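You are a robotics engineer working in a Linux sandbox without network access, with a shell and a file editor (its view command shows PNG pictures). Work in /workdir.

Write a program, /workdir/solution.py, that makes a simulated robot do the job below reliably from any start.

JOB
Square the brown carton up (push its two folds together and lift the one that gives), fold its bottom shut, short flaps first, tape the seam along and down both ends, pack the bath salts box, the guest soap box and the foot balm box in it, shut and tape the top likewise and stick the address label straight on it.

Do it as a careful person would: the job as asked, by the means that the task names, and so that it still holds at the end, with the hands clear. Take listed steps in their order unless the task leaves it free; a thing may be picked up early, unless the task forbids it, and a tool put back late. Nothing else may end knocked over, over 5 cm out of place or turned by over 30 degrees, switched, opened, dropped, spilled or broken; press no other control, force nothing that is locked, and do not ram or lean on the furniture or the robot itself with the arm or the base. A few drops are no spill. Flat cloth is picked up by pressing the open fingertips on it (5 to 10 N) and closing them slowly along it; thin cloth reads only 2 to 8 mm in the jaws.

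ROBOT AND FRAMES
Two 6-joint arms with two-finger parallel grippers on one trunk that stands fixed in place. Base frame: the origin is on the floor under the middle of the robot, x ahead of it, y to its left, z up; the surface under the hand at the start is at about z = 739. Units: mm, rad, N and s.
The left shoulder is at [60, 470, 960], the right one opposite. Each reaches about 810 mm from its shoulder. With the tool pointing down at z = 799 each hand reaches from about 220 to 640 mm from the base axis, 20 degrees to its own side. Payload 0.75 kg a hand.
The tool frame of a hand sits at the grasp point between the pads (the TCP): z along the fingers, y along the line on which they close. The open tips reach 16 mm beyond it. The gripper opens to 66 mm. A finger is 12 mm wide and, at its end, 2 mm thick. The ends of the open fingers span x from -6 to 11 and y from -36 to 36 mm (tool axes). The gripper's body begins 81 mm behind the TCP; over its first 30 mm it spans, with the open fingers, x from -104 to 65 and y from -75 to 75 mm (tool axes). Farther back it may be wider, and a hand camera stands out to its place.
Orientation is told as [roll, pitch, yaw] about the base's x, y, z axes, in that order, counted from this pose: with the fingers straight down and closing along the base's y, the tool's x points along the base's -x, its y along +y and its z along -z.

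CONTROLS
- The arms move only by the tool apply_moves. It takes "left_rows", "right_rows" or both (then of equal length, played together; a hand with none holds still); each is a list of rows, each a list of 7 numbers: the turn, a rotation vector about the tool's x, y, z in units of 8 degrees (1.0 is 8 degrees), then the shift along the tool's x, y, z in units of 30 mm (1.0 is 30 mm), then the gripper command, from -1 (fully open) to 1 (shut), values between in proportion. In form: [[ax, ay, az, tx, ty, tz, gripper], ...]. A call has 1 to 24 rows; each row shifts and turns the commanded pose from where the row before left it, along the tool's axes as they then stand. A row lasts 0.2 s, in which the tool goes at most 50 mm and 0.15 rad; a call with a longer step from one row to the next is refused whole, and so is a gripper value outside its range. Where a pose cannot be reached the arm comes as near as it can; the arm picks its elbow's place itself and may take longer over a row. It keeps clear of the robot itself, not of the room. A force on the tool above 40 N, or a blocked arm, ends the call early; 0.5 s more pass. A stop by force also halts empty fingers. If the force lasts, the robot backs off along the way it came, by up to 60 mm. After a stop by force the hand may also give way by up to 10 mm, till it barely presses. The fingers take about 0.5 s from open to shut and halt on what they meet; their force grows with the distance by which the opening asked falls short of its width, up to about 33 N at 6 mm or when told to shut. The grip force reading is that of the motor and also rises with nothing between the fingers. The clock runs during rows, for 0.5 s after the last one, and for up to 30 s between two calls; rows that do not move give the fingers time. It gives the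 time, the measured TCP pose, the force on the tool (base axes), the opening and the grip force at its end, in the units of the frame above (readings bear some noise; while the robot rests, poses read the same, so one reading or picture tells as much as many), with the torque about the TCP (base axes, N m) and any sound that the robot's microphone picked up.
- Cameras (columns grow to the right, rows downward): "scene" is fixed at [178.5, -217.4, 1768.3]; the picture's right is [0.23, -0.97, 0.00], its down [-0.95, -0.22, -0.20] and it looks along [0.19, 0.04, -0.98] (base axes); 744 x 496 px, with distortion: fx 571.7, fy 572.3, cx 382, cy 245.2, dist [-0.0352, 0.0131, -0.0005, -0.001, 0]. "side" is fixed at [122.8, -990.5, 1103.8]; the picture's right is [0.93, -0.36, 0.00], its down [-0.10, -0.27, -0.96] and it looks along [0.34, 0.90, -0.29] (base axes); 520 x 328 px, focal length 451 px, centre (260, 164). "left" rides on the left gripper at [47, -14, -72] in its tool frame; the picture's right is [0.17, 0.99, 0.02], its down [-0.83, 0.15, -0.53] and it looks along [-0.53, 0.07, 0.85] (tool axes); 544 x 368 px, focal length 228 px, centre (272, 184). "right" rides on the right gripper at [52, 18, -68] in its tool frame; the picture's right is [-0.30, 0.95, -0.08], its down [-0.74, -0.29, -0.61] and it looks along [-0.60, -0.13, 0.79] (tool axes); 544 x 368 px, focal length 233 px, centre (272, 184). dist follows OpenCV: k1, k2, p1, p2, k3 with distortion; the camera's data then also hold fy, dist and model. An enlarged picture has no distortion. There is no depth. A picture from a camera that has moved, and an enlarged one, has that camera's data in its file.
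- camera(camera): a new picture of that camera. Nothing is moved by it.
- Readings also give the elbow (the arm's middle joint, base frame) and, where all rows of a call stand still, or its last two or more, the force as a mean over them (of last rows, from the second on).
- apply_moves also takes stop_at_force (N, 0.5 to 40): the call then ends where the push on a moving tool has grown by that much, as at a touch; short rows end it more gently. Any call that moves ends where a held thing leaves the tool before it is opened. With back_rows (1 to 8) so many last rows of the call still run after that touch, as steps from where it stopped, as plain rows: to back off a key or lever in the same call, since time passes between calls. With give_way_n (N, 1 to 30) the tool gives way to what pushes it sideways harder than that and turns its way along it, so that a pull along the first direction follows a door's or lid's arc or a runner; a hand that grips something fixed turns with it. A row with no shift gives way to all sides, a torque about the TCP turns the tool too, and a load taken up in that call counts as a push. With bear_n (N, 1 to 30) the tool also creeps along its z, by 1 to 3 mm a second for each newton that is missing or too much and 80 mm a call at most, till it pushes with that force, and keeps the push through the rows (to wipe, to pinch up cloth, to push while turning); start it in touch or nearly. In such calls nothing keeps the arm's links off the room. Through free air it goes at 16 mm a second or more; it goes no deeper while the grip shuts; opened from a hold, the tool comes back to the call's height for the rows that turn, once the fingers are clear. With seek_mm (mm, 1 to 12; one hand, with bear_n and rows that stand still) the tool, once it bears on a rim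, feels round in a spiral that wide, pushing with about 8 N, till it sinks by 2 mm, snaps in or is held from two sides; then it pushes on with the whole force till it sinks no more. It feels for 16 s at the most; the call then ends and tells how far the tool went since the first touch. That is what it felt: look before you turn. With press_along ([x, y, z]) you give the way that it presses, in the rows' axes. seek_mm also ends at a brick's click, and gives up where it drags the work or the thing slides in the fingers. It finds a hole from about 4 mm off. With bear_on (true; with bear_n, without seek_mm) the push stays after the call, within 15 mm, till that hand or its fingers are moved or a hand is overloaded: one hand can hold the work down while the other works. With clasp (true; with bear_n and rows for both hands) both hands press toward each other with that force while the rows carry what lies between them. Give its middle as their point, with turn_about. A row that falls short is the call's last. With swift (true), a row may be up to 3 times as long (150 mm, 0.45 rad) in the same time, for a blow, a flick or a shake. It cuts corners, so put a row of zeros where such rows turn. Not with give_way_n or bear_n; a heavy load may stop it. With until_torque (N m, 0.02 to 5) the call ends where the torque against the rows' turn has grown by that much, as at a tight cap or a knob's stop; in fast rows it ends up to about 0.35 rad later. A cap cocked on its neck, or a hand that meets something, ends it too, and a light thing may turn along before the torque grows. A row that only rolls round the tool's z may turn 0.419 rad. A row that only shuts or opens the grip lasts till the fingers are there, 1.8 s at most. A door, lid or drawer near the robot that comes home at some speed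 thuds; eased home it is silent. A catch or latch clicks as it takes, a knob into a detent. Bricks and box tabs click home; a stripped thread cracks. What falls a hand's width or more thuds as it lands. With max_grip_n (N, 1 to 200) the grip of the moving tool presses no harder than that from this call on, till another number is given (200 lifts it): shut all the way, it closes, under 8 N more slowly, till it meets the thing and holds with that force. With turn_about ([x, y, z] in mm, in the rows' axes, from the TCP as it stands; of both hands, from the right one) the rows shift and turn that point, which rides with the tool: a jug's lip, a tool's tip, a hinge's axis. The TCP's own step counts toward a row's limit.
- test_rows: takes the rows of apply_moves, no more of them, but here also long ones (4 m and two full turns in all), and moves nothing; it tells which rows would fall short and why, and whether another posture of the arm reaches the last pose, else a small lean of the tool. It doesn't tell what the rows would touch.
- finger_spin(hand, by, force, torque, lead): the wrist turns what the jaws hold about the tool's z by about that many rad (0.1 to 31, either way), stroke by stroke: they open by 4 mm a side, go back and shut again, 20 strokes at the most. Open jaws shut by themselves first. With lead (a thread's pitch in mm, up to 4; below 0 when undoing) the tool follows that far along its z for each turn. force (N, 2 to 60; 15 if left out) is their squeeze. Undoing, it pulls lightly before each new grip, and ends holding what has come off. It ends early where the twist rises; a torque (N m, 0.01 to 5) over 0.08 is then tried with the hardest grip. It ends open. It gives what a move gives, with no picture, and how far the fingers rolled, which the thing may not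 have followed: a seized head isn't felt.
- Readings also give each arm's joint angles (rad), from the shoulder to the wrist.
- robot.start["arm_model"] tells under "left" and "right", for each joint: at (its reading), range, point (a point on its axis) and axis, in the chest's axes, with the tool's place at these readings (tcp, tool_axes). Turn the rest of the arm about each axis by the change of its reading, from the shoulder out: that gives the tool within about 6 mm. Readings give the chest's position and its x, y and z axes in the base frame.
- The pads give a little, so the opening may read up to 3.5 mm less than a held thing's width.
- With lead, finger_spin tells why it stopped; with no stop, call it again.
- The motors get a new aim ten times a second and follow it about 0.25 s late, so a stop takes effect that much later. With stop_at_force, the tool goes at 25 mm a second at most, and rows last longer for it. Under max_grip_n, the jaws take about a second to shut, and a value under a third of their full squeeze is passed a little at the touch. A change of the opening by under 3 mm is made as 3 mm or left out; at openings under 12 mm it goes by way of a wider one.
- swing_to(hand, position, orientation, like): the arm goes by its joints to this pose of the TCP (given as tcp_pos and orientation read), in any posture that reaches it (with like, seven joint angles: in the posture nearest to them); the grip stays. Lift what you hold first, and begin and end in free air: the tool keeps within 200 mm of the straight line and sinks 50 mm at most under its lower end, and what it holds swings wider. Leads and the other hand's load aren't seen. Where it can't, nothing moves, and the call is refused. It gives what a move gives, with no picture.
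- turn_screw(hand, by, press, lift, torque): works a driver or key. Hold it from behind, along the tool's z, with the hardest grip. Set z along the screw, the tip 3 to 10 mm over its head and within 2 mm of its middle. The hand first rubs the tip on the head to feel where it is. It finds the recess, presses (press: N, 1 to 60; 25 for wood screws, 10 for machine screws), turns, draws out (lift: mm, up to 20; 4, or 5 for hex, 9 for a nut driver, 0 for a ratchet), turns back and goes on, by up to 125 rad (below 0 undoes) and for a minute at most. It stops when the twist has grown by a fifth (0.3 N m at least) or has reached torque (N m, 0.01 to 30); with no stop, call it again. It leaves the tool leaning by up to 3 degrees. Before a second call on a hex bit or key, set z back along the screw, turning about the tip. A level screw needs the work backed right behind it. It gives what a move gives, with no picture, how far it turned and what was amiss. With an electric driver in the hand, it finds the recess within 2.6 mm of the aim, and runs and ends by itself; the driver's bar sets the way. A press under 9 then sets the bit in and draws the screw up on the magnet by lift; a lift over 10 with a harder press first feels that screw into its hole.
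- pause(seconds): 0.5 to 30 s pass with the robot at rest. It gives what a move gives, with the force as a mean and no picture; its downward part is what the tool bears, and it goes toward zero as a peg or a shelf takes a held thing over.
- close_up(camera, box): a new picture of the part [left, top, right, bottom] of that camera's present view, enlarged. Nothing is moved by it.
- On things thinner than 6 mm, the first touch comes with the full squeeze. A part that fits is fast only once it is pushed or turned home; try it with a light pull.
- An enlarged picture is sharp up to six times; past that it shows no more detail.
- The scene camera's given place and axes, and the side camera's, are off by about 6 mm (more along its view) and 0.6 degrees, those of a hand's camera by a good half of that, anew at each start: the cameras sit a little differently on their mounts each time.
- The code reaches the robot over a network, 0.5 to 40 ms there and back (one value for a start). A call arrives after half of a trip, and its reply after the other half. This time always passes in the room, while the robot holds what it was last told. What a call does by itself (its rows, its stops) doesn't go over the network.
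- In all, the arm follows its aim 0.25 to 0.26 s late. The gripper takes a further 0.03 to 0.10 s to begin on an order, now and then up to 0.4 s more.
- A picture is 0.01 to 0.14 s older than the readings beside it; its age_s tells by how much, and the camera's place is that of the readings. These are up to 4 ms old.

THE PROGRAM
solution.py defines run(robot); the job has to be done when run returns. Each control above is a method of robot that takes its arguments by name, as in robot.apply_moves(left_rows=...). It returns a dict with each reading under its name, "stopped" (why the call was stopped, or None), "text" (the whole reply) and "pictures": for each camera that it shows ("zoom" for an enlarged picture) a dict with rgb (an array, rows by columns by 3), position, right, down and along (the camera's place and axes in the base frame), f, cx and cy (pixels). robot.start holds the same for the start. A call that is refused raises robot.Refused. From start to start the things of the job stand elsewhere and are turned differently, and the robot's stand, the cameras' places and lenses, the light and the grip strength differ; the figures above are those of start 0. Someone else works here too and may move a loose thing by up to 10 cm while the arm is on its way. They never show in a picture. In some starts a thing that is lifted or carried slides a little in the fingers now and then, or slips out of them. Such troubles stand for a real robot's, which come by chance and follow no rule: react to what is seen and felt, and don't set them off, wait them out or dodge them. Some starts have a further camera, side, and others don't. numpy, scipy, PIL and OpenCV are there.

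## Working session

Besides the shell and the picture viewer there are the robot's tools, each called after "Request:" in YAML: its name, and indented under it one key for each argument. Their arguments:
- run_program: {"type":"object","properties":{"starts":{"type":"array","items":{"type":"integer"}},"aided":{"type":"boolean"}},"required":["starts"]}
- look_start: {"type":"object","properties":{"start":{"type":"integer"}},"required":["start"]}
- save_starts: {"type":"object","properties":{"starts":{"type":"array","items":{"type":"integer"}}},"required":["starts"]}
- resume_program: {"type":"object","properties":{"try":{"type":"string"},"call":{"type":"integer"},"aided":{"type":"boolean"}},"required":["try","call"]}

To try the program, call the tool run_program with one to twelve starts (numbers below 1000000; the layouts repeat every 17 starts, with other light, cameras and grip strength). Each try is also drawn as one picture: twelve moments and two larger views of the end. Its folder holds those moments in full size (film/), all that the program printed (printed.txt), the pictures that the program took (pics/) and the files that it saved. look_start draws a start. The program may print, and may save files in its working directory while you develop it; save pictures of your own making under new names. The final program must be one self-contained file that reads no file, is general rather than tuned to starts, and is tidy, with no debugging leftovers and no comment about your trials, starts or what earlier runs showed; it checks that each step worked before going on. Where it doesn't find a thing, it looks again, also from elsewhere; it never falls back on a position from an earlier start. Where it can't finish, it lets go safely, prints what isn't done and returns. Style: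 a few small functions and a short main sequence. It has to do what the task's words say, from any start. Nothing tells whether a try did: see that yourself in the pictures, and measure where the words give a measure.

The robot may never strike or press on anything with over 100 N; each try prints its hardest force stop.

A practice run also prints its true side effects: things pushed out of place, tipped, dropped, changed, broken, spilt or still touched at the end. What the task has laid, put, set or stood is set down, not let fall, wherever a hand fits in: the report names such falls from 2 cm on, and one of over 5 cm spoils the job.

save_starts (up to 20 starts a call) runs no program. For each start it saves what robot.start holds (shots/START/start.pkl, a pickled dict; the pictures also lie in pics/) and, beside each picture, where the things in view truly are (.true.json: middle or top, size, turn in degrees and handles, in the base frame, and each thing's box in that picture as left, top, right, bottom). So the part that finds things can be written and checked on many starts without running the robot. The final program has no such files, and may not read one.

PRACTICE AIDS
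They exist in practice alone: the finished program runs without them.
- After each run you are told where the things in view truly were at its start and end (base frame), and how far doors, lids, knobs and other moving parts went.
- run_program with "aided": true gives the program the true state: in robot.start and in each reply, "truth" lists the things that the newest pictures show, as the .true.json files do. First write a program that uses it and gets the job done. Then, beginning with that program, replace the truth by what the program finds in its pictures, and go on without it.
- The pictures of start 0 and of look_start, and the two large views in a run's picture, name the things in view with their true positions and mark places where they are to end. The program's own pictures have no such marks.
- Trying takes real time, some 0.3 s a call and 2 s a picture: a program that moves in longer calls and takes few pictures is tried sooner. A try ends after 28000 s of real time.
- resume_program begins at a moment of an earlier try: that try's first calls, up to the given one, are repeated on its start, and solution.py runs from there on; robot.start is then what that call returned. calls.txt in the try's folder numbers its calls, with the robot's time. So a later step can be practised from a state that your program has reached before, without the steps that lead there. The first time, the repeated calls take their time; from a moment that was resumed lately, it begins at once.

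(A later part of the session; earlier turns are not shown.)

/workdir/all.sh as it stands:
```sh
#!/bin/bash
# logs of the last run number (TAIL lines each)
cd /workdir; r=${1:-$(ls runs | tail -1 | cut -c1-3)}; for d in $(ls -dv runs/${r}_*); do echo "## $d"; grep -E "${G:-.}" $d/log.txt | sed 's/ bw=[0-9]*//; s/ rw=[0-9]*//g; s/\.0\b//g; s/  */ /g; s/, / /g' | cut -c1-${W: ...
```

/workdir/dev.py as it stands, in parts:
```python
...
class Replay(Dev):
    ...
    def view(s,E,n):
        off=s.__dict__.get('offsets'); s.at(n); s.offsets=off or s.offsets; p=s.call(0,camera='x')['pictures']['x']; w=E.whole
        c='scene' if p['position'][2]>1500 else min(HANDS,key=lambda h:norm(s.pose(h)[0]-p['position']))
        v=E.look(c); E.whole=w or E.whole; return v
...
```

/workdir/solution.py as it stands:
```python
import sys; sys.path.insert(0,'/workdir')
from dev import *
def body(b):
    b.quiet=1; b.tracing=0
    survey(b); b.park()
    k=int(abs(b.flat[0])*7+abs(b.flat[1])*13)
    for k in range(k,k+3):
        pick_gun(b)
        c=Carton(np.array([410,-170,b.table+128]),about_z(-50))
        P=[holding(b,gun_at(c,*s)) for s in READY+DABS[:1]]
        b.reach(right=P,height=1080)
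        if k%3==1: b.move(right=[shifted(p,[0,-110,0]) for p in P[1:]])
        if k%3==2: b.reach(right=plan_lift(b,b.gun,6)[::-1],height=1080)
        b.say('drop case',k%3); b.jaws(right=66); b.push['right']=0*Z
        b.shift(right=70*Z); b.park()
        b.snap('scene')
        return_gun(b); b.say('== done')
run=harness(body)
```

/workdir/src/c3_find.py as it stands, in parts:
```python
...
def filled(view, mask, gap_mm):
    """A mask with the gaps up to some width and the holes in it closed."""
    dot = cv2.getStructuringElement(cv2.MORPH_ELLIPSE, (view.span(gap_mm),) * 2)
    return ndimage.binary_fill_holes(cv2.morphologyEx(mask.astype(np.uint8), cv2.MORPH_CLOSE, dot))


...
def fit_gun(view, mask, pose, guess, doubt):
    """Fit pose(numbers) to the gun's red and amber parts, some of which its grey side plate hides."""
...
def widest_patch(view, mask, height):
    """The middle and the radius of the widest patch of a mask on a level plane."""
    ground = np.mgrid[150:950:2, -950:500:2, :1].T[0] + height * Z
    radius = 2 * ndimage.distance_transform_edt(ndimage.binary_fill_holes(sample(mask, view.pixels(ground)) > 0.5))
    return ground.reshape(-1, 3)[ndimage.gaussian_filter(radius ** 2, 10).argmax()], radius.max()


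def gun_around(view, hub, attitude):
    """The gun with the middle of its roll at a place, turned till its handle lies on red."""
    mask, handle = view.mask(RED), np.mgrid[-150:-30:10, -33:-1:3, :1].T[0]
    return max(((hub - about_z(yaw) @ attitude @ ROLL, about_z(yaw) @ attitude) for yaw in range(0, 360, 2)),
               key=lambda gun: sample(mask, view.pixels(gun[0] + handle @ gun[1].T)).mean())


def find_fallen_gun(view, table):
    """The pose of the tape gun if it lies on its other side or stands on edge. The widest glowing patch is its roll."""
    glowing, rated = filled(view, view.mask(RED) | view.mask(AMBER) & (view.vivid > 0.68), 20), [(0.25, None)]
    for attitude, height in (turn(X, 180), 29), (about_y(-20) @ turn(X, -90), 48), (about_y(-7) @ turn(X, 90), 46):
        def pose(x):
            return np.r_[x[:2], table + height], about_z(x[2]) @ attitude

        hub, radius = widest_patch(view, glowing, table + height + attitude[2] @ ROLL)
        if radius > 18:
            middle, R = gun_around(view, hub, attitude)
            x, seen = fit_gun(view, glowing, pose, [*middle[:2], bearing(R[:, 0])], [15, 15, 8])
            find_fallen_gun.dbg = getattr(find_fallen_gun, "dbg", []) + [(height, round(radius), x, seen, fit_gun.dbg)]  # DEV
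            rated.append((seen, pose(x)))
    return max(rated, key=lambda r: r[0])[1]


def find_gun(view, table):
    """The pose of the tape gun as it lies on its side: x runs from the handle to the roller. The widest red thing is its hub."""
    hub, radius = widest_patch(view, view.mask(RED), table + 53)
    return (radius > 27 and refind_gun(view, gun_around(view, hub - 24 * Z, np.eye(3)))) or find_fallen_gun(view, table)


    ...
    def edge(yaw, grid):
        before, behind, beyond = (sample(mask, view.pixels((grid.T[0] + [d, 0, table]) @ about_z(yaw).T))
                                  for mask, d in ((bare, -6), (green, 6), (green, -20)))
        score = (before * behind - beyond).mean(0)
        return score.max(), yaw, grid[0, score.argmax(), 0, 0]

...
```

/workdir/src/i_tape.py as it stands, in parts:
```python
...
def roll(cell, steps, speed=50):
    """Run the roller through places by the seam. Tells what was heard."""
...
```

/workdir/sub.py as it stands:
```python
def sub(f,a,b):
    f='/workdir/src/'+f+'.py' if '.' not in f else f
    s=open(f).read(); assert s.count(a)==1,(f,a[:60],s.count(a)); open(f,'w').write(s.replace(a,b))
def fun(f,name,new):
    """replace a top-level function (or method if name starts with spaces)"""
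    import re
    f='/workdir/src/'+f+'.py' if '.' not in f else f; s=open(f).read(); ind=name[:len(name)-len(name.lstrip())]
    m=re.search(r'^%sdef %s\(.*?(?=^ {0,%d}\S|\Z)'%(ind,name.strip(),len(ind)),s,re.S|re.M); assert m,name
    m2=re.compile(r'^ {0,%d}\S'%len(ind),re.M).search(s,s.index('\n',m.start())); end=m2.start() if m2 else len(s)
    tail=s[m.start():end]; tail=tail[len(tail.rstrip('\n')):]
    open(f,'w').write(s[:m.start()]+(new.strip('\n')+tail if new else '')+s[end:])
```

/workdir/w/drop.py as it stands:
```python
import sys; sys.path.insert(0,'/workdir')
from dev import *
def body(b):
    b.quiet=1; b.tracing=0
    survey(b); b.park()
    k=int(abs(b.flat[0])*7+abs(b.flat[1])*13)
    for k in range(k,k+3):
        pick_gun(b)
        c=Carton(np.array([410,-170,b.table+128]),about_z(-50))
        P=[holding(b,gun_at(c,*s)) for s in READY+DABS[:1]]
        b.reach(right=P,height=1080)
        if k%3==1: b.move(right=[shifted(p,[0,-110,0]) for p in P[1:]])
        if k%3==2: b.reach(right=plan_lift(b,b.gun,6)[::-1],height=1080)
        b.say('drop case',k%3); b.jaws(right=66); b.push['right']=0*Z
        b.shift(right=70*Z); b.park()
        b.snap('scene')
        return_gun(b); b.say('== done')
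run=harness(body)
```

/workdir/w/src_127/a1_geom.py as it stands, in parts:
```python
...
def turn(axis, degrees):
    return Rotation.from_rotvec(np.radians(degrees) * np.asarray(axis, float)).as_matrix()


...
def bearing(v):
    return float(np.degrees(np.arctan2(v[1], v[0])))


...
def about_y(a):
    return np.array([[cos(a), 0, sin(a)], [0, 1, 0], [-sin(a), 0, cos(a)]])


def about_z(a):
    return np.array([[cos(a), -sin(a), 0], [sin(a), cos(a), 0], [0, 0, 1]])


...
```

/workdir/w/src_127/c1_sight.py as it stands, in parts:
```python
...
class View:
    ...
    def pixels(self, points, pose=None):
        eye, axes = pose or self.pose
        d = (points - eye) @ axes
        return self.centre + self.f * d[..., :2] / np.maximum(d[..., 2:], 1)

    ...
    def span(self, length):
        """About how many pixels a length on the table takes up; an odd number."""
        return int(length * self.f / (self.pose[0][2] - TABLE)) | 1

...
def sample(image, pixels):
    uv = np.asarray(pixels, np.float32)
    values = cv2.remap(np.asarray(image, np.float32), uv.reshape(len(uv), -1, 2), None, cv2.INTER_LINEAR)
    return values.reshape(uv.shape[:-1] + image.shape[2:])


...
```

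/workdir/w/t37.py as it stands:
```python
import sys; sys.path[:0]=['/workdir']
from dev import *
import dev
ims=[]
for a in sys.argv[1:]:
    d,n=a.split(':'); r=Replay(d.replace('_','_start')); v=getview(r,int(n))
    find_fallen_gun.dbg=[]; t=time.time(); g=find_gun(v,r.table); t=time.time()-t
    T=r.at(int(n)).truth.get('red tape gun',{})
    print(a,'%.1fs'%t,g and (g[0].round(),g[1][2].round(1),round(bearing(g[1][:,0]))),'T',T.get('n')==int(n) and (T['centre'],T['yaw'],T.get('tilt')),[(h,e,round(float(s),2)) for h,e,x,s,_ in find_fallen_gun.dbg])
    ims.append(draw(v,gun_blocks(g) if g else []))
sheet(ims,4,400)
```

View /workdir/w/a.png

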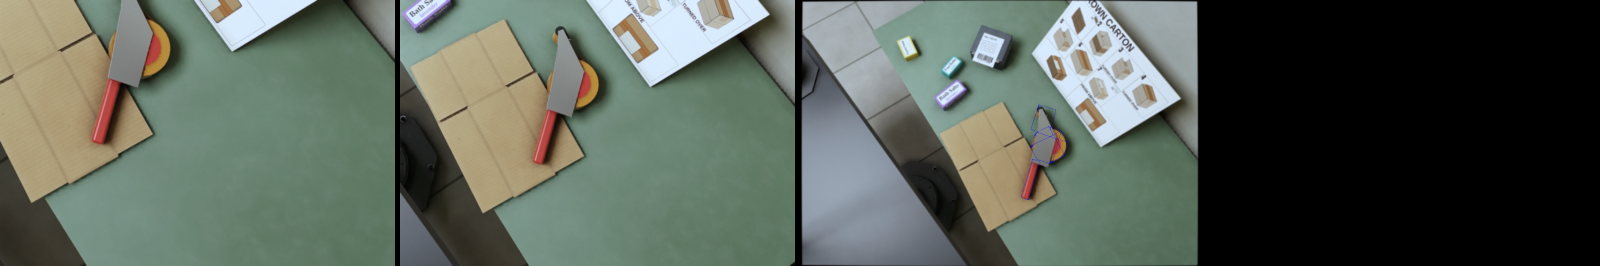

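```bash
cd /workdir && export OMP_NUM_THREADS=1 && python3 - <<'E'
from sub import *
fun('c3_find','gun_around','''def gun_around(view, part, place, attitude):
    """The gun with a part of it at a place, turned till its handle lies on red."""
    mask, handle = view.mask(RED), np.mgrid[-150:-30:10, -33:-1:3, :1].T[0]
    return max(((place - about_z(yaw) @ attitude @ part, about_z(yaw) @ attitude) for yaw in range(0, 360, 2)),
               key=lambda gun: sample(mask, view.pixels(gun[0] + handle @ gun[1].T)).mean())
''')
fun('c3_find','find_fallen_gun','''def find_fallen_gun(view, table):
    """The pose of the tape gun if it stands on edge, or lies on its other side and shows only the rim of its roll."""
    red, amber, rated = view.mask(RED), view.mask(AMBER) & (view.vivid > 0.64), [(0.25, None)]
    tape = filled(view, amber & (ndimage.distance_transform_edt(~red) < view.span(110)), 20)
    for attitude, height, part in ((turn(X, 180), 29, ROLL + [0, 42, -15]), (about_y(-20) @ turn(X, -90), 48, ROLL),
                                   (about_y(-7) @ turn(X, 90), 46, ROLL)):
        def pose(x):
            return np.r_[x[:2], table + height], about_z(x[2]) @ attitude

        place, radius = widest_patch(view, tape, table + height + attitude[2] @ part)
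        if radius > 5:
            middle, R = gun_around(view, part, place, attitude)
            x, seen = fit_gun(view, filled(view, red | tape, 20), pose, [*middle[:2], bearing(R[:, 0])], [15, 15, 8])
            find_fallen_gun.dbg = getattr(find_fallen_gun, "dbg", []) + [(height, round(radius), x, seen, fit_gun.dbg)]  # DEV
            rated.append((seen, pose(x)))
    return max(rated, key=lambda r: r[0])[1]
''')
sub('c3_find','gun_around(view, hub - 24 * Z, np.eye(3))','gun_around(view, ROLL + 24 * Z, hub, np.eye(3))')
E
python3 w/t37.py 129_23:73 129_23:74 129_20:71 129_25:158 129_25:172 129_22:68 128_18:71 128_18:75 128_19:75 128_23:70 128_24:71 128_25:66 128_25:70 128_26:66 128_21:68 127_91:286 129_20:89 129_20:90 129_18:97 129_22:97| sed 's/array//g'
```

```text
129_23:73 0.6s (([ 572., -254.,  778.]), ([ 0.,  0., -1.]), 35) T False [(29, 10, 0.65), (48, 10, 0.16), (46, 10, 0.13)]
129_23:74 0.6s (([ 573., -254.,  778.]), ([ 0.,  0., -1.]), 35) T False [(29, 10, 0.5), (48, 10, 0.15), (46, 10, 0.13)]
129_20:71 0.6s None T False [(29, 13, 0.1), (48, 13, 0.12), (46, 13, 0.18)]
129_25:158 0.6s (([ 638., -569.,  769.]), ([ 0.,  0., -1.]), -170) T ([642.0, -568.0, 767.0], -172.0, 176) [(29, 27, 0.79), (48, 27, 0.22), (46, 27, 0.07)]
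129_25:172 0.6s (([ 706., -573.,  769.]), ([ 0.,  0., -1.]), -171) T False [(29, 28, 0.93), (48, 28, 0.25), (46, 28, 0.1)]
129_22:68 0.6s (([ 515., -489.,  777.]), ([0.1, 1. , 0. ]), -47) T ([486.0, -447.0, 786.0], -46.0, 90) [(29, 26, 0.18), (48, 27, 0.28), (46, 26, 0.33)]
128_18:71 0.6s (([ 706., -523.,  784.]), ([ 0.3, -0.9,  0. ]), 127) T False [(29, 28, 0.27), (48, 28, 0.88), (46, 28, 0.62)]
128_18:75 0.6s (([ 748., -498.,  784.]), ([ 0.3, -0.9,  0. ]), 111) T False [(29, 41, 0.07), (48, 40, 0.62), (46, 40, 0.22)]
128_19:75 0.6s (([ 598., -379.,  781.]), ([ 0.3, -0.9,  0. ]), 86) T False [(29, 30, 0.12), (48, 30, 0.52), (46, 30, 0.28)]
128_23:70 0.6s (([ 422., -289.,  795.]), ([0.1, 1. , 0. ]), 138) T False [(29, 27, 0.22), (48, 26, 0.39), (46, 26, 0.45)]
128_24:71 0.6s (([ 433., -526.,  780.]), ([ 0.3, -0.9,  0. ]), 14) T ([435.0, -526.0, 774.0], 17.0, 90) [(29, 28, 0.18), (48, 28, 0.47), (46, 28, 0.29)]
128_25:66 0.6s (([ 700., -489.,  788.]), ([ 0.3, -0.9,  0. ]), 137) T False [(29, 26, 0.26), (48, 26, 0.83), (46, 25, 0.3)]
128_25:70 0.6s (([ 744., -450.,  788.]), ([ 0.3, -0.9,  0. ]), 116) T False [(29, 35, 0.18), (48, 35, 0.61), (46, 34, 0.21)]
128_26:66 0.6s (([ 396., -285.,  792.]), ([ 0.3, -0.9,  0. ]), 159) T False [(29, 27, 0.13), (48, 26, 0.73), (46, 26, 0.31)]
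128_21:68 0.5s (([ 459., -301.,  789.]), ([ 0.3, -0.9,  0. ]), 125) T False [(29, 27, 0.31), (48, 27, 0.72), (46, 27, 0.57)]
127_91:286 0.6s (([ 693., -600.,  777.]), ([ 0.,  0., -1.]), -162) T False [(29, 25, 0.7), (48, 24, 0.26), (46, 24, 0.07)]
129_20:89 0.2s None T False []
129_20:90 0.6s None T False [(29, 42, 0.12), (48, 42, 0.09), (46, 42, 0.09)]
129_18:97 0.2s None T False []
129_22:97 0.6s None T False [(29, 6, 0.04), (48, 6, 0.16), (46, 6, 0.11)]
```

```bash
cd /workdir && export OMP_NUM_THREADS=1 && python3 - <<'E'
from sub import *
sub('c3_find','''        if radius > 5:
            middle, R = gun_around(view, part, place, attitude)''','''        for along in (0, -35, 35) * bool(radius > 5):
            middle, R = gun_around(view, part + along * X, place, attitude)''')
sub('c3_find','[(0.25, None)]','[(0.3, None)]')
E
python3 w/t37.py 129_20:71 129_22:68 128_23:70 129_23:73 129_23:74 129_25:158  128_18:75 128_19:75  128_24:71  128_26:66 128_21:68 127_91:286 129_20:90  129_22:97| sed 's/array//g; s/(\(29\|48\|46\), [0-9]*, \([0-9.]*\))/\2/g'; python3 w/t37.py 129_20:71 129_22:68 128_23:70 >/dev/null
```

```text
129_20:71 1.4s None T False [0.1, 0.18, 0.08, 0.12, 0.12, 0.12, 0.18, 0.09, 0.1]
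129_22:68 1.4s (([ 481., -448.,  779.]), ([ 0.3, -0.9,  0. ]), -46) T ([486.0, -447.0, 786.0], -46.0, 90) [0.18, 0.22, 0.14, 0.28, 0.25, 0.57, 0.33, 0.16, 0.31]
128_23:70 1.4s (([ 461., -323.,  797.]), ([ 0.3, -0.9,  0. ]), 139) T False [0.22, 0.21, 0.11, 0.39, 0.36, 0.48, 0.45, 0.42, 0.46]
129_23:73 1.5s (([ 572., -254.,  778.]), ([ 0.,  0., -1.]), 35) T False [0.65, 0.65, 0.24, 0.16, 0.17, 0.1, 0.13, 0.13, 0.1]
129_23:74 1.5s (([ 573., -254.,  778.]), ([ 0.,  0., -1.]), 35) T False [0.5, 0.49, 0.15, 0.15, 0.12, 0.11, 0.13, 0.14, 0.1]
129_25:158 1.6s (([ 638., -569.,  769.]), ([ 0.,  0., -1.]), -170) T ([642.0, -568.0, 767.0], -172.0, 176) [0.79, 0.23, 0.84, 0.22, 0.12, 0.28, 0.07, 0.1, 0.09]
128_18:75 1.6s (([ 748., -498.,  784.]), ([ 0.3, -0.9,  0. ]), 111) T False [0.07, 0.06, 0.1, 0.62, 0.59, 0.39, 0.22, 0.2, 0.18]
128_19:75 1.6s (([ 599., -379.,  781.]), ([ 0.3, -0.9,  0. ]), 87) T False [0.12, 0.07, 0.11, 0.52, 0.22, 0.54, 0.28, 0.21, 0.2]
128_24:71 1.6s (([ 417., -529.,  780.]), ([ 0.3, -0.9,  0. ]), 14) T ([435.0, -526.0, 774.0], 17.0, 90) [0.18, 0.06, 0.19, 0.47, 0.2, 0.56, 0.29, 0.21, 0.35]
128_26:66 1.6s (([ 396., -285.,  792.]), ([ 0.3, -0.9,  0. ]), 159) T False [0.13, 0.15, 0.11, 0.73, 0.71, 0.2, 0.31, 0.32, 0.27]
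128_21:68 1.4s (([ 459., -301.,  789.]), ([ 0.3, -0.9,  0. ]), 125) T False [0.31, 0.03, 0.25, 0.72, 0.72, 0.55, 0.57, 0.49, 0.5]
127_91:286 1.5s (([ 693., -600.,  777.]), ([ 0.,  0., -1.]), -162) T False [0.7, 0.21, 0.72, 0.26, 0.11, 0.26, 0.07, 0.1, 0.17]
129_20:90 1.3s None T False [0.12, 0.06, 0.06, 0.09, 0.08, 0.19, 0.09, 0.08, 0.04]
129_22:97 1.3s None T False [0.04, 0.02, 0.1, 0.16, 0.16, 0.15, 0.11, 0.1, 0.09]
```

View /workdir/w/a.png

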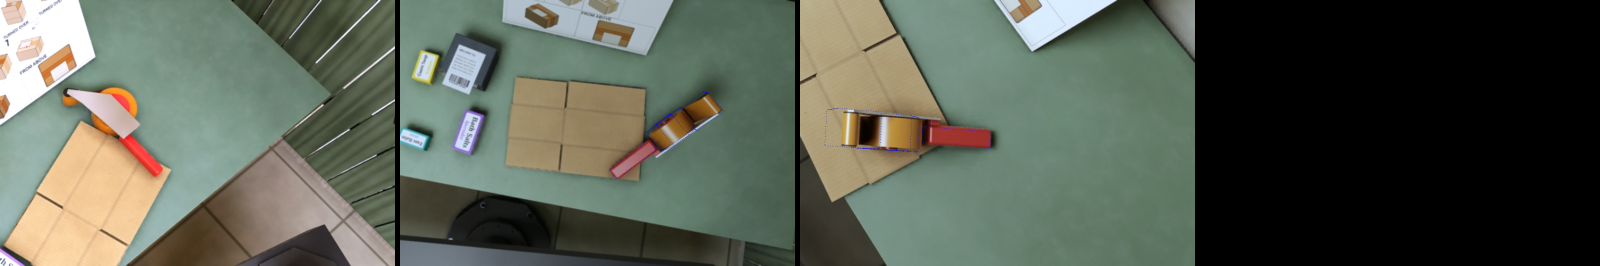

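```bash
cd /workdir && export OMP_NUM_THREADS=1 && python3 - <<'E'
from sub import *
fun('c3_find','find_fallen_gun','''def find_fallen_gun(view, table):
    """The pose of the tape gun if it lies on its other side or stands on edge. The widest glowing patch is part of its roll."""
    glowing, rated = filled(view, view.mask(RED) | view.mask(AMBER) & (view.vivid > 0.62), 20), [(0.3, None)]
    for attitude, height, part in ((turn(X, 180), 29, ROLL + [0, 30, -15]), (about_y(-20) @ turn(X, -90), 48, ROLL),
                                   (about_y(-7) @ turn(X, 90), 46, ROLL)):
        def pose(x):
            return np.r_[x[:2], table + height], about_z(x[2]) @ attitude

        place, radius = widest_patch(view, glowing, table + height + attitude[2] @ part)
        for along in (0, -35, 35) if radius > 10 else ():
            middle, R = gun_around(view, part + along * X, place, attitude)
            x, seen = fit_gun(view, glowing, pose, [*middle[:2], bearing(R[:, 0])], [15, 15, 8])
            find_fallen_gun.dbg = getattr(find_fallen_gun, "dbg", []) + [(height, round(radius), x, seen, fit_gun.dbg)]  # DEV
            rated.append((seen, pose(x)))
    return max(rated, key=lambda r: r[0])[1]
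''')
E
python3 w/t37.py 129_20:71 129_22:68 128_23:70 129_23:73 129_23:74 129_25:158  128_18:75 128_19:75  128_24:71  128_26:66 128_21:68 127_91:286 129_20:90  129_22:97 128_25:66 129_24:70| sed 's/array//g; s/(\(29\|48\|46\), [0-9]*, \([0-9.]*\))/\2/g'
```

```text
129_20:71 1.4s (([ 587., -335.,  766.]), ([ 0.,  0., -1.]), 16) T False [0.73, 0.33, 0.65, 0.08, 0.06, 0.09, 0.17, 0.09, 0.27]
129_22:68 1.4s (([ 482., -448.,  779.]), ([ 0.3, -0.9,  0. ]), -46) T ([486.0, -447.0, 786.0], -46.0, 90) [0.19, 0.18, 0.19, 0.31, 0.26, 0.65, 0.32, 0.25, 0.45]
128_23:70 1.3s (([ 471., -332.,  797.]), ([ 0.3, -0.9,  0. ]), 139) T False [0.22, 0.17, 0.22, 0.55, 0.59, 0.42, 0.57, 0.48, 0.38]
129_23:73 1.4s (([ 572., -254.,  778.]), ([ 0.,  0., -1.]), 35) T False [0.64, 0.64, 0.66, 0.17, 0.11, 0.12, 0.13, 0.12, 0.08]
129_23:74 1.4s (([ 573., -253.,  778.]), ([ 0.,  0., -1.]), 35) T False [0.49, 0.5, 0.49, 0.15, 0.15, 0.11, 0.13, 0.1, 0.1]
129_25:158 1.6s (([ 638., -569.,  769.]), ([ 0.,  0., -1.]), -170) T ([642.0, -568.0, 767.0], -172.0, 176) [0.84, 0.26, 0.85, 0.29, 0.13, 0.22, 0.09, 0.12, 0.12]
128_18:75 1.3s (([ 748., -498.,  784.]), ([ 0.3, -0.9,  0. ]), 111) T False [0.19, 0.18, 0.08, 0.66, 0.67, 0.42, 0.22, 0.19, 0.18]
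128_19:75 1.4s (([ 599., -379.,  781.]), ([ 0.3, -0.9,  0. ]), 86) T False [0.11, 0.12, 0.09, 0.5, 0.23, 0.39, 0.26, 0.22, 0.23]
128_24:71 1.5s (([ 417., -529.,  780.]), ([ 0.3, -0.9,  0. ]), 14) T ([435.0, -526.0, 774.0], 17.0, 90) [0.19, 0.18, 0.15, 0.45, 0.22, 0.56, 0.31, 0.21, 0.31]
128_26:66 1.4s (([ 396., -285.,  792.]), ([ 0.3, -0.9,  0. ]), 159) T False [0.12, 0.16, 0.1, 0.7, 0.68, 0.18, 0.25, 0.26, 0.28]
128_21:68 1.2s (([ 459., -301.,  789.]), ([ 0.3, -0.9,  0. ]), 125) T False [0.22, 0.25, 0.25, 0.69, 0.67, 0.5, 0.51, 0.4, 0.55]
127_91:286 1.4s (([ 693., -600.,  777.]), ([ 0.,  0., -1.]), -162) T False [0.74, 0.25, 0.7, 0.23, 0.12, 0.26, 0.08, 0.1, 0.16]
129_20:90 1.1s None T False [0.02, 0.06, 0.02, 0.09, 0.07, 0.1, 0.07, 0.1, 0.03]
129_22:97 1.2s None T False [0.16, 0.05, 0.18, 0.11, 0.13, 0.15, 0.05, 0.11, 0.09]
128_25:66 1.3s (([ 700., -489.,  788.]), ([ 0.3, -0.9,  0. ]), 137) T False [0.26, 0.24, 0.2, 0.84, 0.84, 0.32, 0.29, 0.32, 0.28]
129_24:70 1.3s (([ 363., -506.,  760.]), ([ 0.,  0., -1.]), 102) T ([360.0, -505.0, 763.0], 103.0, 175) [0.56, 0.48, 0.58, 0.1, 0.07, 0.09, 0.14, 0.11, 0.16]
```

```bash
cd /workdir && export OMP_NUM_THREADS=1 && python3 - <<'E'
from sub import *
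sub('c3_find','''((turn(X, 180), 29, ROLL + [0, 30, -15]), (about_y(-20) @ turn(X, -90), 48, ROLL),
                                   (about_y(-7) @ turn(X, 90), 46, ROLL)):''','''(turn(X, 180), 29, ROLL + [0, 30, -15]), (about_y(-20) @ turn(X, -90), 48, ROLL):''')
E
cp w/drop.py solution.py
```

```text
(no output)
```

Request:
run_program:
  starts: [18,20,22,23,25,27]
  aided: true

```text
start 18: the program ran to its end; ended at 284 s after 120 calls; force stops 2, the hardest at 58 N; side effects: none; picture: runs/130_start18/film.png
truly, at the start (base frame, mm): brown carton middle [407.0, -114.0, 734.0], turned -80.0 degrees; bath salts box middle [464.0, 259.0, 751.0], turned -79.0 degrees; brown carton inside top [363.0, -122.0, 811.0], turned -80.0 degrees; guest soap box middle [323.0, 57.0, 746.0], turned 39.0 degrees; foot balm box middle [342.0, 286.0, 749.0], turned -147.0 degrees; address label middle [554.0, 130.0, 807.0], turned -88.0 degrees; brown carton left wall middle [401.0, -80.0, 740.0], turned to 2.0 degrees (shut 90.0, open 0.0); brown carton left bottom flap middle [318.0, -94.0, 740.0], turned to 0.0 degrees (shut 90.0, open 0.0); brown carton front bottom flap middle [320.0, -129.0, 734.0], turned to 0.0 degrees (shut 90.0, open 0.0); brown carton left top flap middle [485.0, -65.0, 740.0], turned to 0.0 degrees (shut 90.0, open 0.0); brown carton front top flap middle [495.0, -99.0, 734.0], turned to 0.0 degrees (shut 90.0, open 0.0); brown carton back wall middle [433.0, -262.0, 743.0], turned to 178.0 degrees (shut 90.0, open 0.0); brown carton back bottom flap middle [345.0, -277.0, 743.0], turned to 0.0 degrees (shut 90.0, open 0.0); brown carton back top flap middle [520.0, -247.0, 743.0], turned to 0.0 degrees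 (shut 90.0, open 0.0); brown carton right wall middle [439.0, -297.0, 737.0], turned to 2.0 degrees (shut 90.0, open 0.0); brown carton right bottom flap middle [355.0, -311.0, 737.0], turned to -0.0 degrees (shut 90.0, open 0.0)
truly, at the end (base frame, mm): brown carton middle [407.0, -114.0, 734.0], turned -80.0 degrees; bath salts box middle [464.0, 259.0, 751.0], turned -79.0 degrees; brown carton inside top [363.0, -122.0, 811.0], turned -80.0 degrees; guest soap box middle [323.0, 57.0, 746.0], turned 39.0 degrees; foot balm box middle [342.0, 286.0, 749.0], turned -147.0 degrees; address label middle [554.0, 130.0, 807.0], turned -88.0 degrees; red tape gun middle [499.0, -528.0, 761.0], turned 18.0 degrees; brown carton right wall middle [439.0, -297.0, 737.0], turned to 2.0 degrees (shut 90.0, open 0.0); brown carton right top flap middle [522.0, -282.0, 737.0], turned to -0.0 degrees (shut 90.0, open 0.0); brown carton right bottom flap middle [355.0, -311.0, 737.0], turned to -0.0 degrees (shut 90.0, open 0.0); brown carton back wall middle [433.0, -262.0, 743.0], turned to 178.0 degrees (shut 90.0, open 0.0); brown carton back top flap middle [520.0, -247.0, 743.0], turned to 0.0 degrees (shut 90.0, open 0.0); brown carton back bottom flap middle [345.0, -277.0, 743.0], turned to 0.0 degrees (shut 90.0, open 0.0); brown carton front top flap middle [495.0, -99.0, 734.0], turned to 0.0 degrees (shut 90.0, open 0.0); carton leaflet middle [809.0, -191.0, 865.0], turned -88.0 degrees
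truly, parts that move: brown carton left wall turns from 90 (shut) to 0 (open) degrees: 2 at the start, 2 to 2 on the way, 2 at the end; brown carton left bottom flap turns from 90 (shut) to 0 (open) degrees: 0 at the start, 0 to 0 on the way, 0 at the end; brown carton front bottom flap turns from 90 (shut) to 0 (open) degrees: 0 at the start, 0 to 0 on the way, 0 at the end; brown carton left top flap turns from 90 (shut) to 0 (open) degrees: 0 at the start, 0 to 0 on the way, 0 at the end; brown carton front top flap turns from 90 (shut) to 0 (open) degrees: 0 at the start, 0 to 0 on the way, 0 at the end; brown carton back wall turns from 90 (shut) to 0 (open) degrees: 178 at the start, 178 to 178 on the way, 178 at the end; brown carton back bottom flap turns from 90 (shut) to 0 (open) degrees: 0 at the start, 0 to 0 on the way, 0 at the end; brown carton back top flap turns from 90 (shut) to 0 (open) degrees: 0 at the start, 0 to 0 on the way, 0 at the end

start 20: the program ran to its end; ended at 647 s after 288 calls; force stops 3, the hardest at 40 N; side effects: none; picture: runs/130_start20/film.png
truly, at the start (base frame, mm): brown carton middle [444.0, -147.0, 742.0], turned -68.0 degrees; bath salts box middle [385.0, 63.0, 761.0], turned -149.0 degrees; brown carton inside top [402.0, -164.0, 819.0], turned -68.0 degrees; guest soap box middle [384.0, 227.0, 756.0], turned -3.0 degrees; foot balm box middle [259.0, 169.0, 759.0], turned -47.0 degrees; address label middle [525.0, 125.0, 815.0], turned -76.0 degrees; brown carton left bottom flap middle [352.0, -146.0, 749.0], turned to 0.0 degrees (shut 90.0, open 0.0); brown carton front bottom flap middle [361.0, -180.0, 742.0], turned to 0.0 degrees (shut 90.0, open 0.0); label feeder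 middle [550.0, 131.0, 778.0], turned -76.0 degrees; brown carton left wall middle [431.0, -115.0, 749.0], turned to 2.0 degrees (shut 90.0, open 0.0); brown carton back bottom flap middle [417.0, -319.0, 751.0], turned to 0.0 degrees (shut 90.0, open 0.0); brown carton back wall middle [499.0, -286.0, 751.0], turned to 178.0 degrees (shut 90.0, open 0.0); brown carton right bottom flap middle [433.0, -351.0, 745.0], turned to -0.0 degrees (shut 90.0, open 0.0); brown carton left top flap middle [509.0, -83.0, 749.0], turned to 0.0 degrees (shut 90.0, open 0.0); brown carton front top flap middle [526.0, -114.0, 742.0], turned to 0.0 degrees (shut 90.0, open 0.0); brown carton right wall middle [512.0, -319.0, 745.0], turned to 2.0 degrees (shut 90.0, open 0.0)
truly, at the end (base frame, mm): brown carton middle [444.0, -108.0, 742.0], turned -28.0 degrees; bath salts box middle [381.0, 69.0, 761.0], turned -143.0 degrees; brown carton inside top [424.0, -147.0, 819.0], turned -28.0 degrees; guest soap box middle [384.0, 227.0, 756.0], turned -3.0 degrees; foot balm box middle [259.0, 169.0, 759.0], turned -47.0 degrees; address label middle [525.0, 125.0, 815.0], turned -76.0 degrees; red tape gun middle [573.0, -534.0, 769.0], turned -19.0 degrees
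truly, parts that move: brown carton left bottom flap turns from 90 (shut) to 0 (open) degrees: 0 at the start, -0.4 to 0.2 on the way, 0.2 at the end; brown carton front bottom flap turns from 90 (shut) to 0 (open) degrees: 0 at the start, 0 to 0.2 on the way, 0.1 at the end; brown carton left wall turns from 90 (shut) to 0 (open) degrees: 2 at the start, 2 to 2 on the way, 2 at the end; brown carton back bottom flap turns from 90 (shut) to 0 (open) degrees: 0 at the start, -0.4 to 0.5 on the way, -0.4 at the end; brown carton back wall turns from 90 (shut) to 0 (open) degrees: 178 at the start, 178 to 178 on the way, 178 at the end; brown carton right bottom flap turns from 90 (shut) to 0 (open) degrees: -0 at the start, -0.1 to 0.7 on the way, 0.7 at the end; brown carton left top flap turns from 90 (shut) to 0 (open) degrees: 0 at the start, 0 to 0 on the way, 0 at the end; brown carton front top flap turns from 90 (shut) to 0 (open) degrees: 0 at the start, 0 to 0 on the way, 0 at the end

start 22: the program ran to its end; ended at 255 s after 115 calls; force stops 1, the hardest at 42 N; side effects: none; picture: runs/130_start22/film.png
truly, at the start (base frame, mm): brown carton middle [502.0, -165.0, 736.0], turned -89.0 degrees; bath salts box middle [459.0, 61.0, 754.0], turned 167.0 degrees; brown carton inside top [457.0, -166.0, 812.0], turned -89.0 degrees; guest soap box middle [629.0, 200.0, 749.0], turned -11.0 degrees; foot balm box middle [427.0, 206.0, 752.0], turned 76.0 degrees; address label middle [619.0, 83.0, 809.0], turned -106.0 degrees; brown carton front bottom flap middle [413.0, -167.0, 736.0], turned to 0.0 degrees (shut 90.0, open 0.0); brown carton left bottom flap middle [416.0, -132.0, 742.0], turned to 0.0 degrees (shut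 90.0, open 0.0); brown carton back bottom flap middle [417.0, -317.0, 745.0], turned to 0.0 degrees (shut 90.0, open 0.0); brown carton left wall middle [501.0, -130.0, 742.0], turned to 2.0 degrees (shut 90.0, open 0.0); brown carton right bottom flap middle [421.0, -352.0, 738.0], turned to -0.0 degrees (shut 90.0, open 0.0); brown carton back wall middle [505.0, -315.0, 745.0], turned to 178.0 degrees (shut 90.0, open 0.0); brown carton right wall middle [506.0, -350.0, 738.0], turned to 2.0 degrees (shut 90.0, open 0.0); brown carton left top flap middle [586.0, -128.0, 742.0], turned to 0.0 degrees (shut 90.0, open 0.0); brown carton front top flap middle [591.0, -163.0, 736.0], turned to 0.0 degrees (shut 90.0, open 0.0); brown carton back top flap middle [594.0, -313.0, 745.0], turned to 0.0 degrees (shut 90.0, open 0.0)
truly, at the end (base frame, mm): brown carton middle [504.0, -163.0, 736.0], turned -93.0 degrees; bath salts box middle [459.0, 61.0, 754.0], turned 167.0 degrees; brown carton inside top [459.0, -160.0, 812.0], turned -93.0 degrees; guest soap box middle [629.0, 200.0, 749.0], turned -11.0 degrees; foot balm box middle [427.0, 206.0, 752.0], turned 76.0 degrees; address label middle [619.0, 83.0, 809.0], turned -106.0 degrees
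truly, parts that move: brown carton front bottom flap turns from 90 (shut) to 0 (open) degrees: 0 at the start, 0 to 0.2 on the way, 0.2 at the end; brown carton left bottom flap turns from 90 (shut) to 0 (open) degrees: 0 at the start, 0 to 0.3 on the way, 0.3 at the end; brown carton back bottom flap turns from 90 (shut) to 0 (open) degrees: 0 at the start, -0.7 to 0.3 on the way, -0.7 at the end; brown carton left wall turns from 90 (shut) to 0 (open) degrees: 2 at the start, 2 to 2 on the way, 2 at the end; brown carton right bottom flap turns from 90 (shut) to 0 (open) degrees: -0 at the start, -0 to 0.2 on the way, 0.2 at the end; brown carton back wall turns from 90 (shut) to 0 (open) degrees: 178 at the start, 178 to 178 on the way, 178 at the end; brown carton right wall turns from 90 (shut) to 0 (open) degrees: 2 at the start, 2 to 2 on the way, 2 at the end; brown carton left top flap turns from 90 (shut) to 0 (open) degrees: 0 at the start, -1.3 to 0 on the way, -0.7 at the end

start 23: the program ran to its end; ended at 535 s after 227 calls; force stops 0; side effects: none; picture: runs/130_start23/film.png
truly, at the start (base frame, mm): brown carton middle [452.0, -114.0, 748.0], turned -101.0 degrees; bath salts box middle [458.0, 103.0, 766.0], turned 2.0 degrees; brown carton inside top [408.0, -105.0, 825.0], turned -101.0 degrees; guest soap box middle [444.0, 351.0, 761.0], turned 78.0 degrees; foot balm box middle [525.0, 187.0, 764.0], turned 13.0 degrees; address label middle [653.0, 134.0, 822.0], turned -60.0 degrees; brown carton left bottom flap middle [376.0, -63.0, 755.0], turned to 0.0 degrees (shut 90.0, open 0.0); brown carton front bottom flap middle [365.0, -96.0, 748.0], turned to 0.0 degrees (shut 90.0, open 0.0); brown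 carton left wall middle [459.0, -79.0, 755.0], turned to 2.0 degrees (shut 90.0, open 0.0); brown carton back bottom flap middle [335.0, -243.0, 757.0], turned to 0.0 degrees (shut 90.0, open 0.0); brown carton back wall middle [422.0, -261.0, 757.0], turned to 178.0 degrees (shut 90.0, open 0.0); brown carton left top flap middle [542.0, -96.0, 755.0], turned to 0.0 degrees (shut 90.0, open 0.0); brown carton front top flap middle [539.0, -132.0, 748.0], turned to 0.0 degrees (shut 90.0, open 0.0); brown carton back top flap middle [509.0, -278.0, 757.0], turned to 0.0 degrees (shut 90.0, open 0.0)
truly, at the end (base frame, mm): brown carton middle [421.0, -55.0, 748.0], turned -119.0 degrees; bath salts box middle [458.0, 103.0, 766.0], turned 2.0 degrees; brown carton inside top [382.0, -34.0, 825.0], turned -119.0 degrees; guest soap box middle [444.0, 351.0, 761.0], turned 78.0 degrees; foot balm box middle [525.0, 187.0, 764.0], turned 13.0 degrees; address label middle [653.0, 134.0, 822.0], turned -60.0 degrees; red tape gun middle [520.0, -490.0, 775.0], turned -13.0 degrees
truly, parts that move: brown carton left bottom flap turns from 90 (shut) to 0 (open) degrees: 0 at the start, 0 to 0 on the way, 0 at the end; brown carton front bottom flap turns from 90 (shut) to 0 (open) degrees: 0 at the start, 0 to 0 on the way, 0 at the end; brown carton left wall turns from 90 (shut) to 0 (open) degrees: 2 at the start, 2 to 2 on the way, 2 at the end; brown carton back bottom flap turns from 90 (shut) to 0 (open) degrees: 0 at the start, -0.3 to 0.5 on the way, 0.5 at the end; brown carton back wall turns from 90 (shut) to 0 (open) degrees: 178 at the start, 178 to 178 on the way, 178 at the end; brown carton left top flap turns from 90 (shut) to 0 (open) degrees: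 0 at the start, 0 to 0.3 on the way, 0.2 at the end; brown carton front top flap turns from 90 (shut) to 0 (open) degrees: 0 at the start, 0 to 0.2 on the way, 0.2 at the end; brown carton back top flap turns from 90 (shut) to 0 (open) degrees: 0 at the start, 0 to 0.6 on the way, 0.6 at the end

start 25: the program ran to its end; ended at 107 s after 56 calls; force stops 0; side effects: none; picture: runs/130_start25/film.png
truly, at the start (base frame, mm): brown carton middle [495.0, -66.0, 741.0], turned -76.0 degrees; bath salts box middle [458.0, 141.0, 758.0], turned -160.0 degrees; brown carton inside top [451.0, -77.0, 818.0], turned -76.0 degrees; guest soap box middle [328.0, 153.0, 754.0], turned -63.0 degrees; foot balm box middle [361.0, 325.0, 756.0], turned 5.0 degrees; address label middle [503.0, 329.0, 814.0], turned -91.0 degrees; label feeder middle [529.0, 328.0, 777.0], turned -91.0 degrees; brown carton left bottom flap middle [404.0, -53.0, 747.0], turned to 0.0 degrees (shut 90.0, open 0.0); brown carton front bottom flap middle [408.0, -88.0, 741.0], turned to 0.0 degrees (shut 90.0, open 0.0); brown carton left wall middle [486.0, -32.0, 747.0], turned to 2.0 degrees (shut 90.0, open 0.0); brown carton back bottom flap middle [445.0, -233.0, 750.0], turned to 0.0 degrees (shut 90.0, open 0.0); brown carton left top flap middle [569.0, -11.0, 747.0], turned to 0.0 degrees (shut 90.0, open 0.0); brown carton right bottom flap middle [457.0, -266.0, 744.0], turned to -0.0 degrees (shut 90.0, open 0.0); brown carton back wall middle [531.0, -212.0, 750.0], turned to 178.0 degrees (shut 90.0, open 0.0); brown carton front top flap middle [581.0, -45.0, 741.0], turned to 0.0 degrees (shut 90.0, open 0.0)
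truly, at the end (base frame, mm): brown carton middle [495.0, -66.0, 741.0], turned -76.0 degrees; bath salts box middle [458.0, 141.0, 758.0], turned -160.0 degrees; brown carton inside top [451.0, -77.0, 818.0], turned -76.0 degrees; guest soap box middle [328.0, 153.0, 754.0], turned -63.0 degrees; foot balm box middle [361.0, 325.0, 756.0], turned 5.0 degrees; address label middle [503.0, 329.0, 814.0], turned -91.0 degrees; red tape gun middle [705.0, -380.0, 768.0], turned -8.0 degrees; brown carton right top flap middle [622.0, -225.0, 744.0], turned to -0.0 degrees (shut 90.0, open 0.0); brown carton back top flap middle [617.0, -190.0, 750.0], turned to 0.0 degrees (shut 90.0, open 0.0); brown carton back wall middle [531.0, -212.0, 750.0], turned to 178.0 degrees (shut 90.0, open 0.0); brown carton right bottom flap middle [457.0, -266.0, 744.0], turned to -0.0 degrees (shut 90.0, open 0.0); brown carton back bottom flap middle [445.0, -233.0, 750.0], turned to 0.0 degrees (shut 90.0, open 0.0); brown carton front top flap middle [581.0, -45.0, 741.0], turned to 0.0 degrees (shut 90.0, open 0.0); brown carton front bottom flap middle [408.0, -88.0, 741.0], turned to 0.0 degrees (shut 90.0, open 0.0); brown carton left top flap middle [569.0, -11.0, 747.0], turned to 0.0 degrees (shut 90.0, open 0.0); brown carton left wall middle [486.0, -32.0, 747.0], turned to 2.0 degrees (shut 90.0, open 0.0)
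truly, parts that move: brown carton left bottom flap turns from 90 (shut) to 0 (open) degrees: 0 at the start, 0 to 0 on the way, 0 at the end; brown carton front bottom flap turns from 90 (shut) to 0 (open) degrees: 0 at the start, 0 to 0 on the way, 0 at the end; brown carton left wall turns from 90 (shut) to 0 (open) degrees: 2 at the start, 2 to 2 on the way, 2 at the end; brown carton back bottom flap turns from 90 (shut) to 0 (open) degrees: 0 at the start, 0 to 0 on the way, 0 at the end; brown carton left top flap turns from 90 (shut) to 0 (open) degrees: 0 at the start, 0 to 0 on the way, 0 at the end; brown carton right bottom flap turns from 90 (shut) to 0 (open) degrees: -0 at the start, -0 to -0 on the way, -0 at the end; brown carton back wall turns from 90 (shut) to 0 (open) degrees: 178 at the start, 178 to 178 on the way, 178 at the end; brown carton front top flap turns from 90 (shut) to 0 (open) degrees: 0 at the start, 0 to 0 on the way, 0 at the end

start 27: the program ran to its end; ended at 457 s after 189 calls; force stops 1, the hardest at 45 N; side effects: none; picture: runs/130_start27/film.png
truly, at the start (base frame, mm): brown carton middle [427.0, -240.0, 732.0], turned -96.0 degrees; bath salts box middle [400.0, -50.0, 750.0], turned -159.0 degrees; brown carton inside top [382.0, -235.0, 809.0], turned -96.0 degrees; guest soap box middle [377.0, 179.0, 745.0], turned -82.0 degrees; foot balm box middle [347.0, 63.0, 748.0], turned 11.0 degrees; address label middle [553.0, -10.0, 806.0], turned -91.0 degrees; brown carton back bottom flap middle [322.0, -379.0, 741.0], turned to 0.0 degrees (shut 90.0, open 0.0); brown carton back wall middle [410.0, -389.0, 741.0], turned to 178.0 degrees (shut 90.0, open 0.0); brown carton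 front bottom flap middle [338.0, -230.0, 732.0], turned to 0.0 degrees (shut 90.0, open 0.0); brown carton left bottom flap middle [346.0, -196.0, 739.0], turned to 0.0 degrees (shut 90.0, open 0.0); brown carton left wall middle [430.0, -205.0, 739.0], turned to 2.0 degrees (shut 90.0, open 0.0); brown carton right bottom flap middle [322.0, -415.0, 735.0], turned to -0.0 degrees (shut 90.0, open 0.0); brown carton right wall middle [406.0, -424.0, 735.0], turned to 2.0 degrees (shut 90.0, open 0.0); brown carton back top flap middle [498.0, -399.0, 741.0], turned to 0.0 degrees (shut 90.0, open 0.0); brown carton front top flap middle [515.0, -250.0, 732.0], turned to 0.0 degrees (shut 90.0, open 0.0); brown carton left top flap middle [515.0, -215.0, 739.0], turned to 0.0 degrees (shut 90.0, open 0.0)
truly, at the end (base frame, mm): brown carton middle [412.0, -226.0, 732.0], turned -94.0 degrees; bath salts box middle [400.0, -50.0, 750.0], turned -159.0 degrees; brown carton inside top [368.0, -223.0, 809.0], turned -94.0 degrees; guest soap box middle [377.0, 179.0, 745.0], turned -82.0 degrees; foot balm box middle [347.0, 63.0, 748.0], turned 11.0 degrees; address label middle [553.0, -10.0, 806.0], turned -91.0 degrees; red tape gun middle [438.0, -650.0, 759.0], turned -38.0 degrees
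truly, parts that move: brown carton back bottom flap turns from 90 (shut) to 0 (open) degrees: 0 at the start, -0.8 to 0 on the way, -0.5 at the end; brown carton back wall turns from 90 (shut) to 0 (open) degrees: 178 at the start, 178 to 178 on the way, 178 at the end; brown carton front bottom flap turns from 90 (shut) to 0 (open) degrees: 0 at the start, 0 to 0.2 on the way, 0.2 at the end; brown carton left bottom flap turns from 90 (shut) to 0 (open) degrees: 0 at the start, -0.4 to 0 on the way, -0.4 at the end; brown carton left wall turns from 90 (shut) to 0 (open) degrees: 2 at the start, 2 to 2 on the way, 2 at the end; brown carton right bottom flap turns from 90 (shut) to 0 (open) degrees: -0 at the start, -0 to 0.7 on the way, 0.6 at the end; brown carton right wall turns from 90 (shut) to 0 (open) degrees: 2 at the start, 2 to 2 on the way, 2 at the end; brown carton back top flap turns from 90 (shut) to 0 (open) degrees: 0 at the start, 0 to 0.5 on the way, 0.5 at the end
```

```bash
cd /workdir && export OMP_NUM_THREADS=1 && G='\] drop case|\] == done|dev.Failed|Error|dev.NoRoom|dev.Unseen|MISHAP|force on|\] drag|gun fell' TAIL=24 W=110 ./all.sh 130 | sed 's/np.float64//g'
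```

```text
## runs/130_start18
[65] drop case 2
[71] drag [ 490. -550. 782.4] 2.1 [ 0.1 0.7 -0.7]
[75] STOP ['stopped in row 3 (right hand): the force on the tool passed its limit at 57 N (the readings are fr
[77] STOP ['stopped in row 4 (right hand): the force on the tool passed its limit at 58 N (the readings are fr
[82] gun fell [ 417.1 -562.2 783.4] [ 0.3 -0.9 0. ] 55.3 [420 -562 782] 56 90
[82] drag [ 490. -550. 782.4] -65.9 [ 0.1 0.7 -0.7]
[93] gun fell [ 550. -579.9 764.4] [0. 0. 1.] -41.2 [550 -581 761] -41 0
[114] == done
## runs/130_start20
[79] drag [ 540. -550. 785.] -3.2 [ 0.1 0.7 -0.7]
[89] gun fell [ 601.3 -587.6 767. ] [0. 0. 1.] -47.6 [607 -584 769] -47 0
[98] STOP ['stopped in row 4 (right hand): the force on the tool passed its limit at 40 N (the readings are fr
[103] gun fell [ 543.5 -651.9 767. ] [0. 0. 1.] -38.2 [548 -649 769] -38 0
[120] == done
[137] drop case 2
[147] drag [ 540. -550. 773.] -14.1 [ 0.2 1. -0.2]
[157] gun fell [ 515.2 -594.2 786. ] [ 0.3 -0.9 0. ] 2.1 [522 -591 790] 3 90
[157] drag [ 540. -550. 785.] -11.6 [ 0.1 0.7 -0.7]
[167] gun fell [ 599.8 -583.6 767. ] [0. 0. 1.] -45.5 [605 -580 769] -45 0
[176] STOP ['stopped in row 4 (right hand): the force on the tool passed its limit at 40 N (the readings are f
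[181] gun fell [ 506.2 -612. 767. ] [0. 0. 1.] -68.6 [511 -609 769] -68 0
[198] == done
[213] drop case 0
[218] drag [ 540. -550. 776.5] -71.1 [ 0. 0. -1.]
[233] gun fell [ 574. -474.4 786. ] [ 0.3 -0.9 0. ] 61.7 [580 -469 790] 63 90
[233] drag [ 540. -550. 785.] -71.1 [ 0.1 0.7 -0.7]
[237] MISHAP move_gun dev.Mishap: a thing slipped out of the fingers ['move_gun' 'pick_gun' 'right_gun' 'move'
[240] STOP ["stopped in row 1 (right hand): the force on the tool changed by as much as was asked; the command
[245] drag [ 540. -550. 785.] -71.1 [ 0.1 0.7 -0.7]
[256] gun fell [ 602.6 -585.3 767. ] [0. 0. 1.] -44.4 [608 -582 769] -44 0
[266] STOP ['stopped in row 4 (right hand): the force on the tool passed its limit at 40 N (the readings are f
[271] gun fell [ 544.1 -620.2 767. ] [0. 0. 1.] -38.6 [548 -617 769] -38 0
[288] == done
## runs/130_start22
[63] drop case 2
[85] == done
[96] drop case 0
[101] drag [ 490. -550. 770.1] -77.5 [ 0. 0. -1.]
[106] STOP ['stopped in row 1 (right hand): the force on the tool passed its limit at 42 N (the readings are f
[115] gun fell [ 687.2 -421.8 779.6] [ 0.3 -0.9 0. ] 152.1 [691 -420 783] 152 90
dev.NoRoom: there is no room to right the tape gun
## runs/130_start23
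[65] drop case 1
[70] drag [ 490. -550. 795.4] -149.8 [ 0.1 0.7 -0.7]
[82] gun fell [ 553.9 -580.3 777.4] [0. 0. 1.] -41.5 [544 -590 775] -42 0
[98] == done
[113] drop case 2
[119] drag [ 490. -550. 783.4] -42.3 [ 0.2 1. -0.2]
[130] gun fell [ 519.9 -590.8 796.4] [ 0.3 -0.9 0. ] -9.7 [511 -600 796] -9 90
[130] drag [ 490. -550. 795.4] -0.9 [ 0.1 0.7 -0.7]
[140] gun fell [ 550.6 -584.8 777.4] [0. 0. 1.] -49.8 [540 -595 775] -50 0
[156] == done
[168] drop case 0
[173] drag [ 490. -550. 786.9] -73.9 [ 0. 0. -1.]
[181] MISHAP move_gun dev.Mishap: a thing slipped out of the fingers ['move_gun' 'pick_gun' 'right_gun' 'move'
[189] drag [ 490. -550. 786.9] -73.9 [ 0. 0. -1.]
[200] gun fell [ 523. -413.9 796.4] [ 0.3 -0.9 0. ] 130.2 [514 -420 796] 130 90
[200] drag [ 490. -550. 795.4] -140.7 [ 0.1 0.7 -0.7]
[211] gun fell [ 553.7 -586.2 777.4] [0. 0. 1.] -47.9 [543 -596 775] -49 0
[227] == done
## runs/130_start25
## runs/130_start27
[60] drop case 1
[65] drag [ 490. -550. 775.8] -160.2 [ 0.1 0.7 -0.7]
[77] gun fell [ 551.8 -586. 757.7] [0. 0. 1.] -42.5 [553 -589 759] -42 0
[94] == done
[108] drop case 2
[113] drag [ 440. -550. 763.7] 8.4 [ 0.2 1. -0.2]
[123] gun fell [ 461.8 -591.8 776.7] [ 0.3 -0.9 0. ] -6.8 [464 -596 780] -6 90
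[123] drag [ 490. -550. 775.8] -3.8 [ 0.1 0.7 -0.7]
[133] gun fell [ 549.5 -582.2 757.7] [0. 0. 1.] -42.6 [551 -586 759] -42 0
[149] == done
[161] drop case 0
[172] STOP ['stopped in row 1 (right hand): the force on the tool passed its limit at 45 N (the readings are f
[189] == done
```

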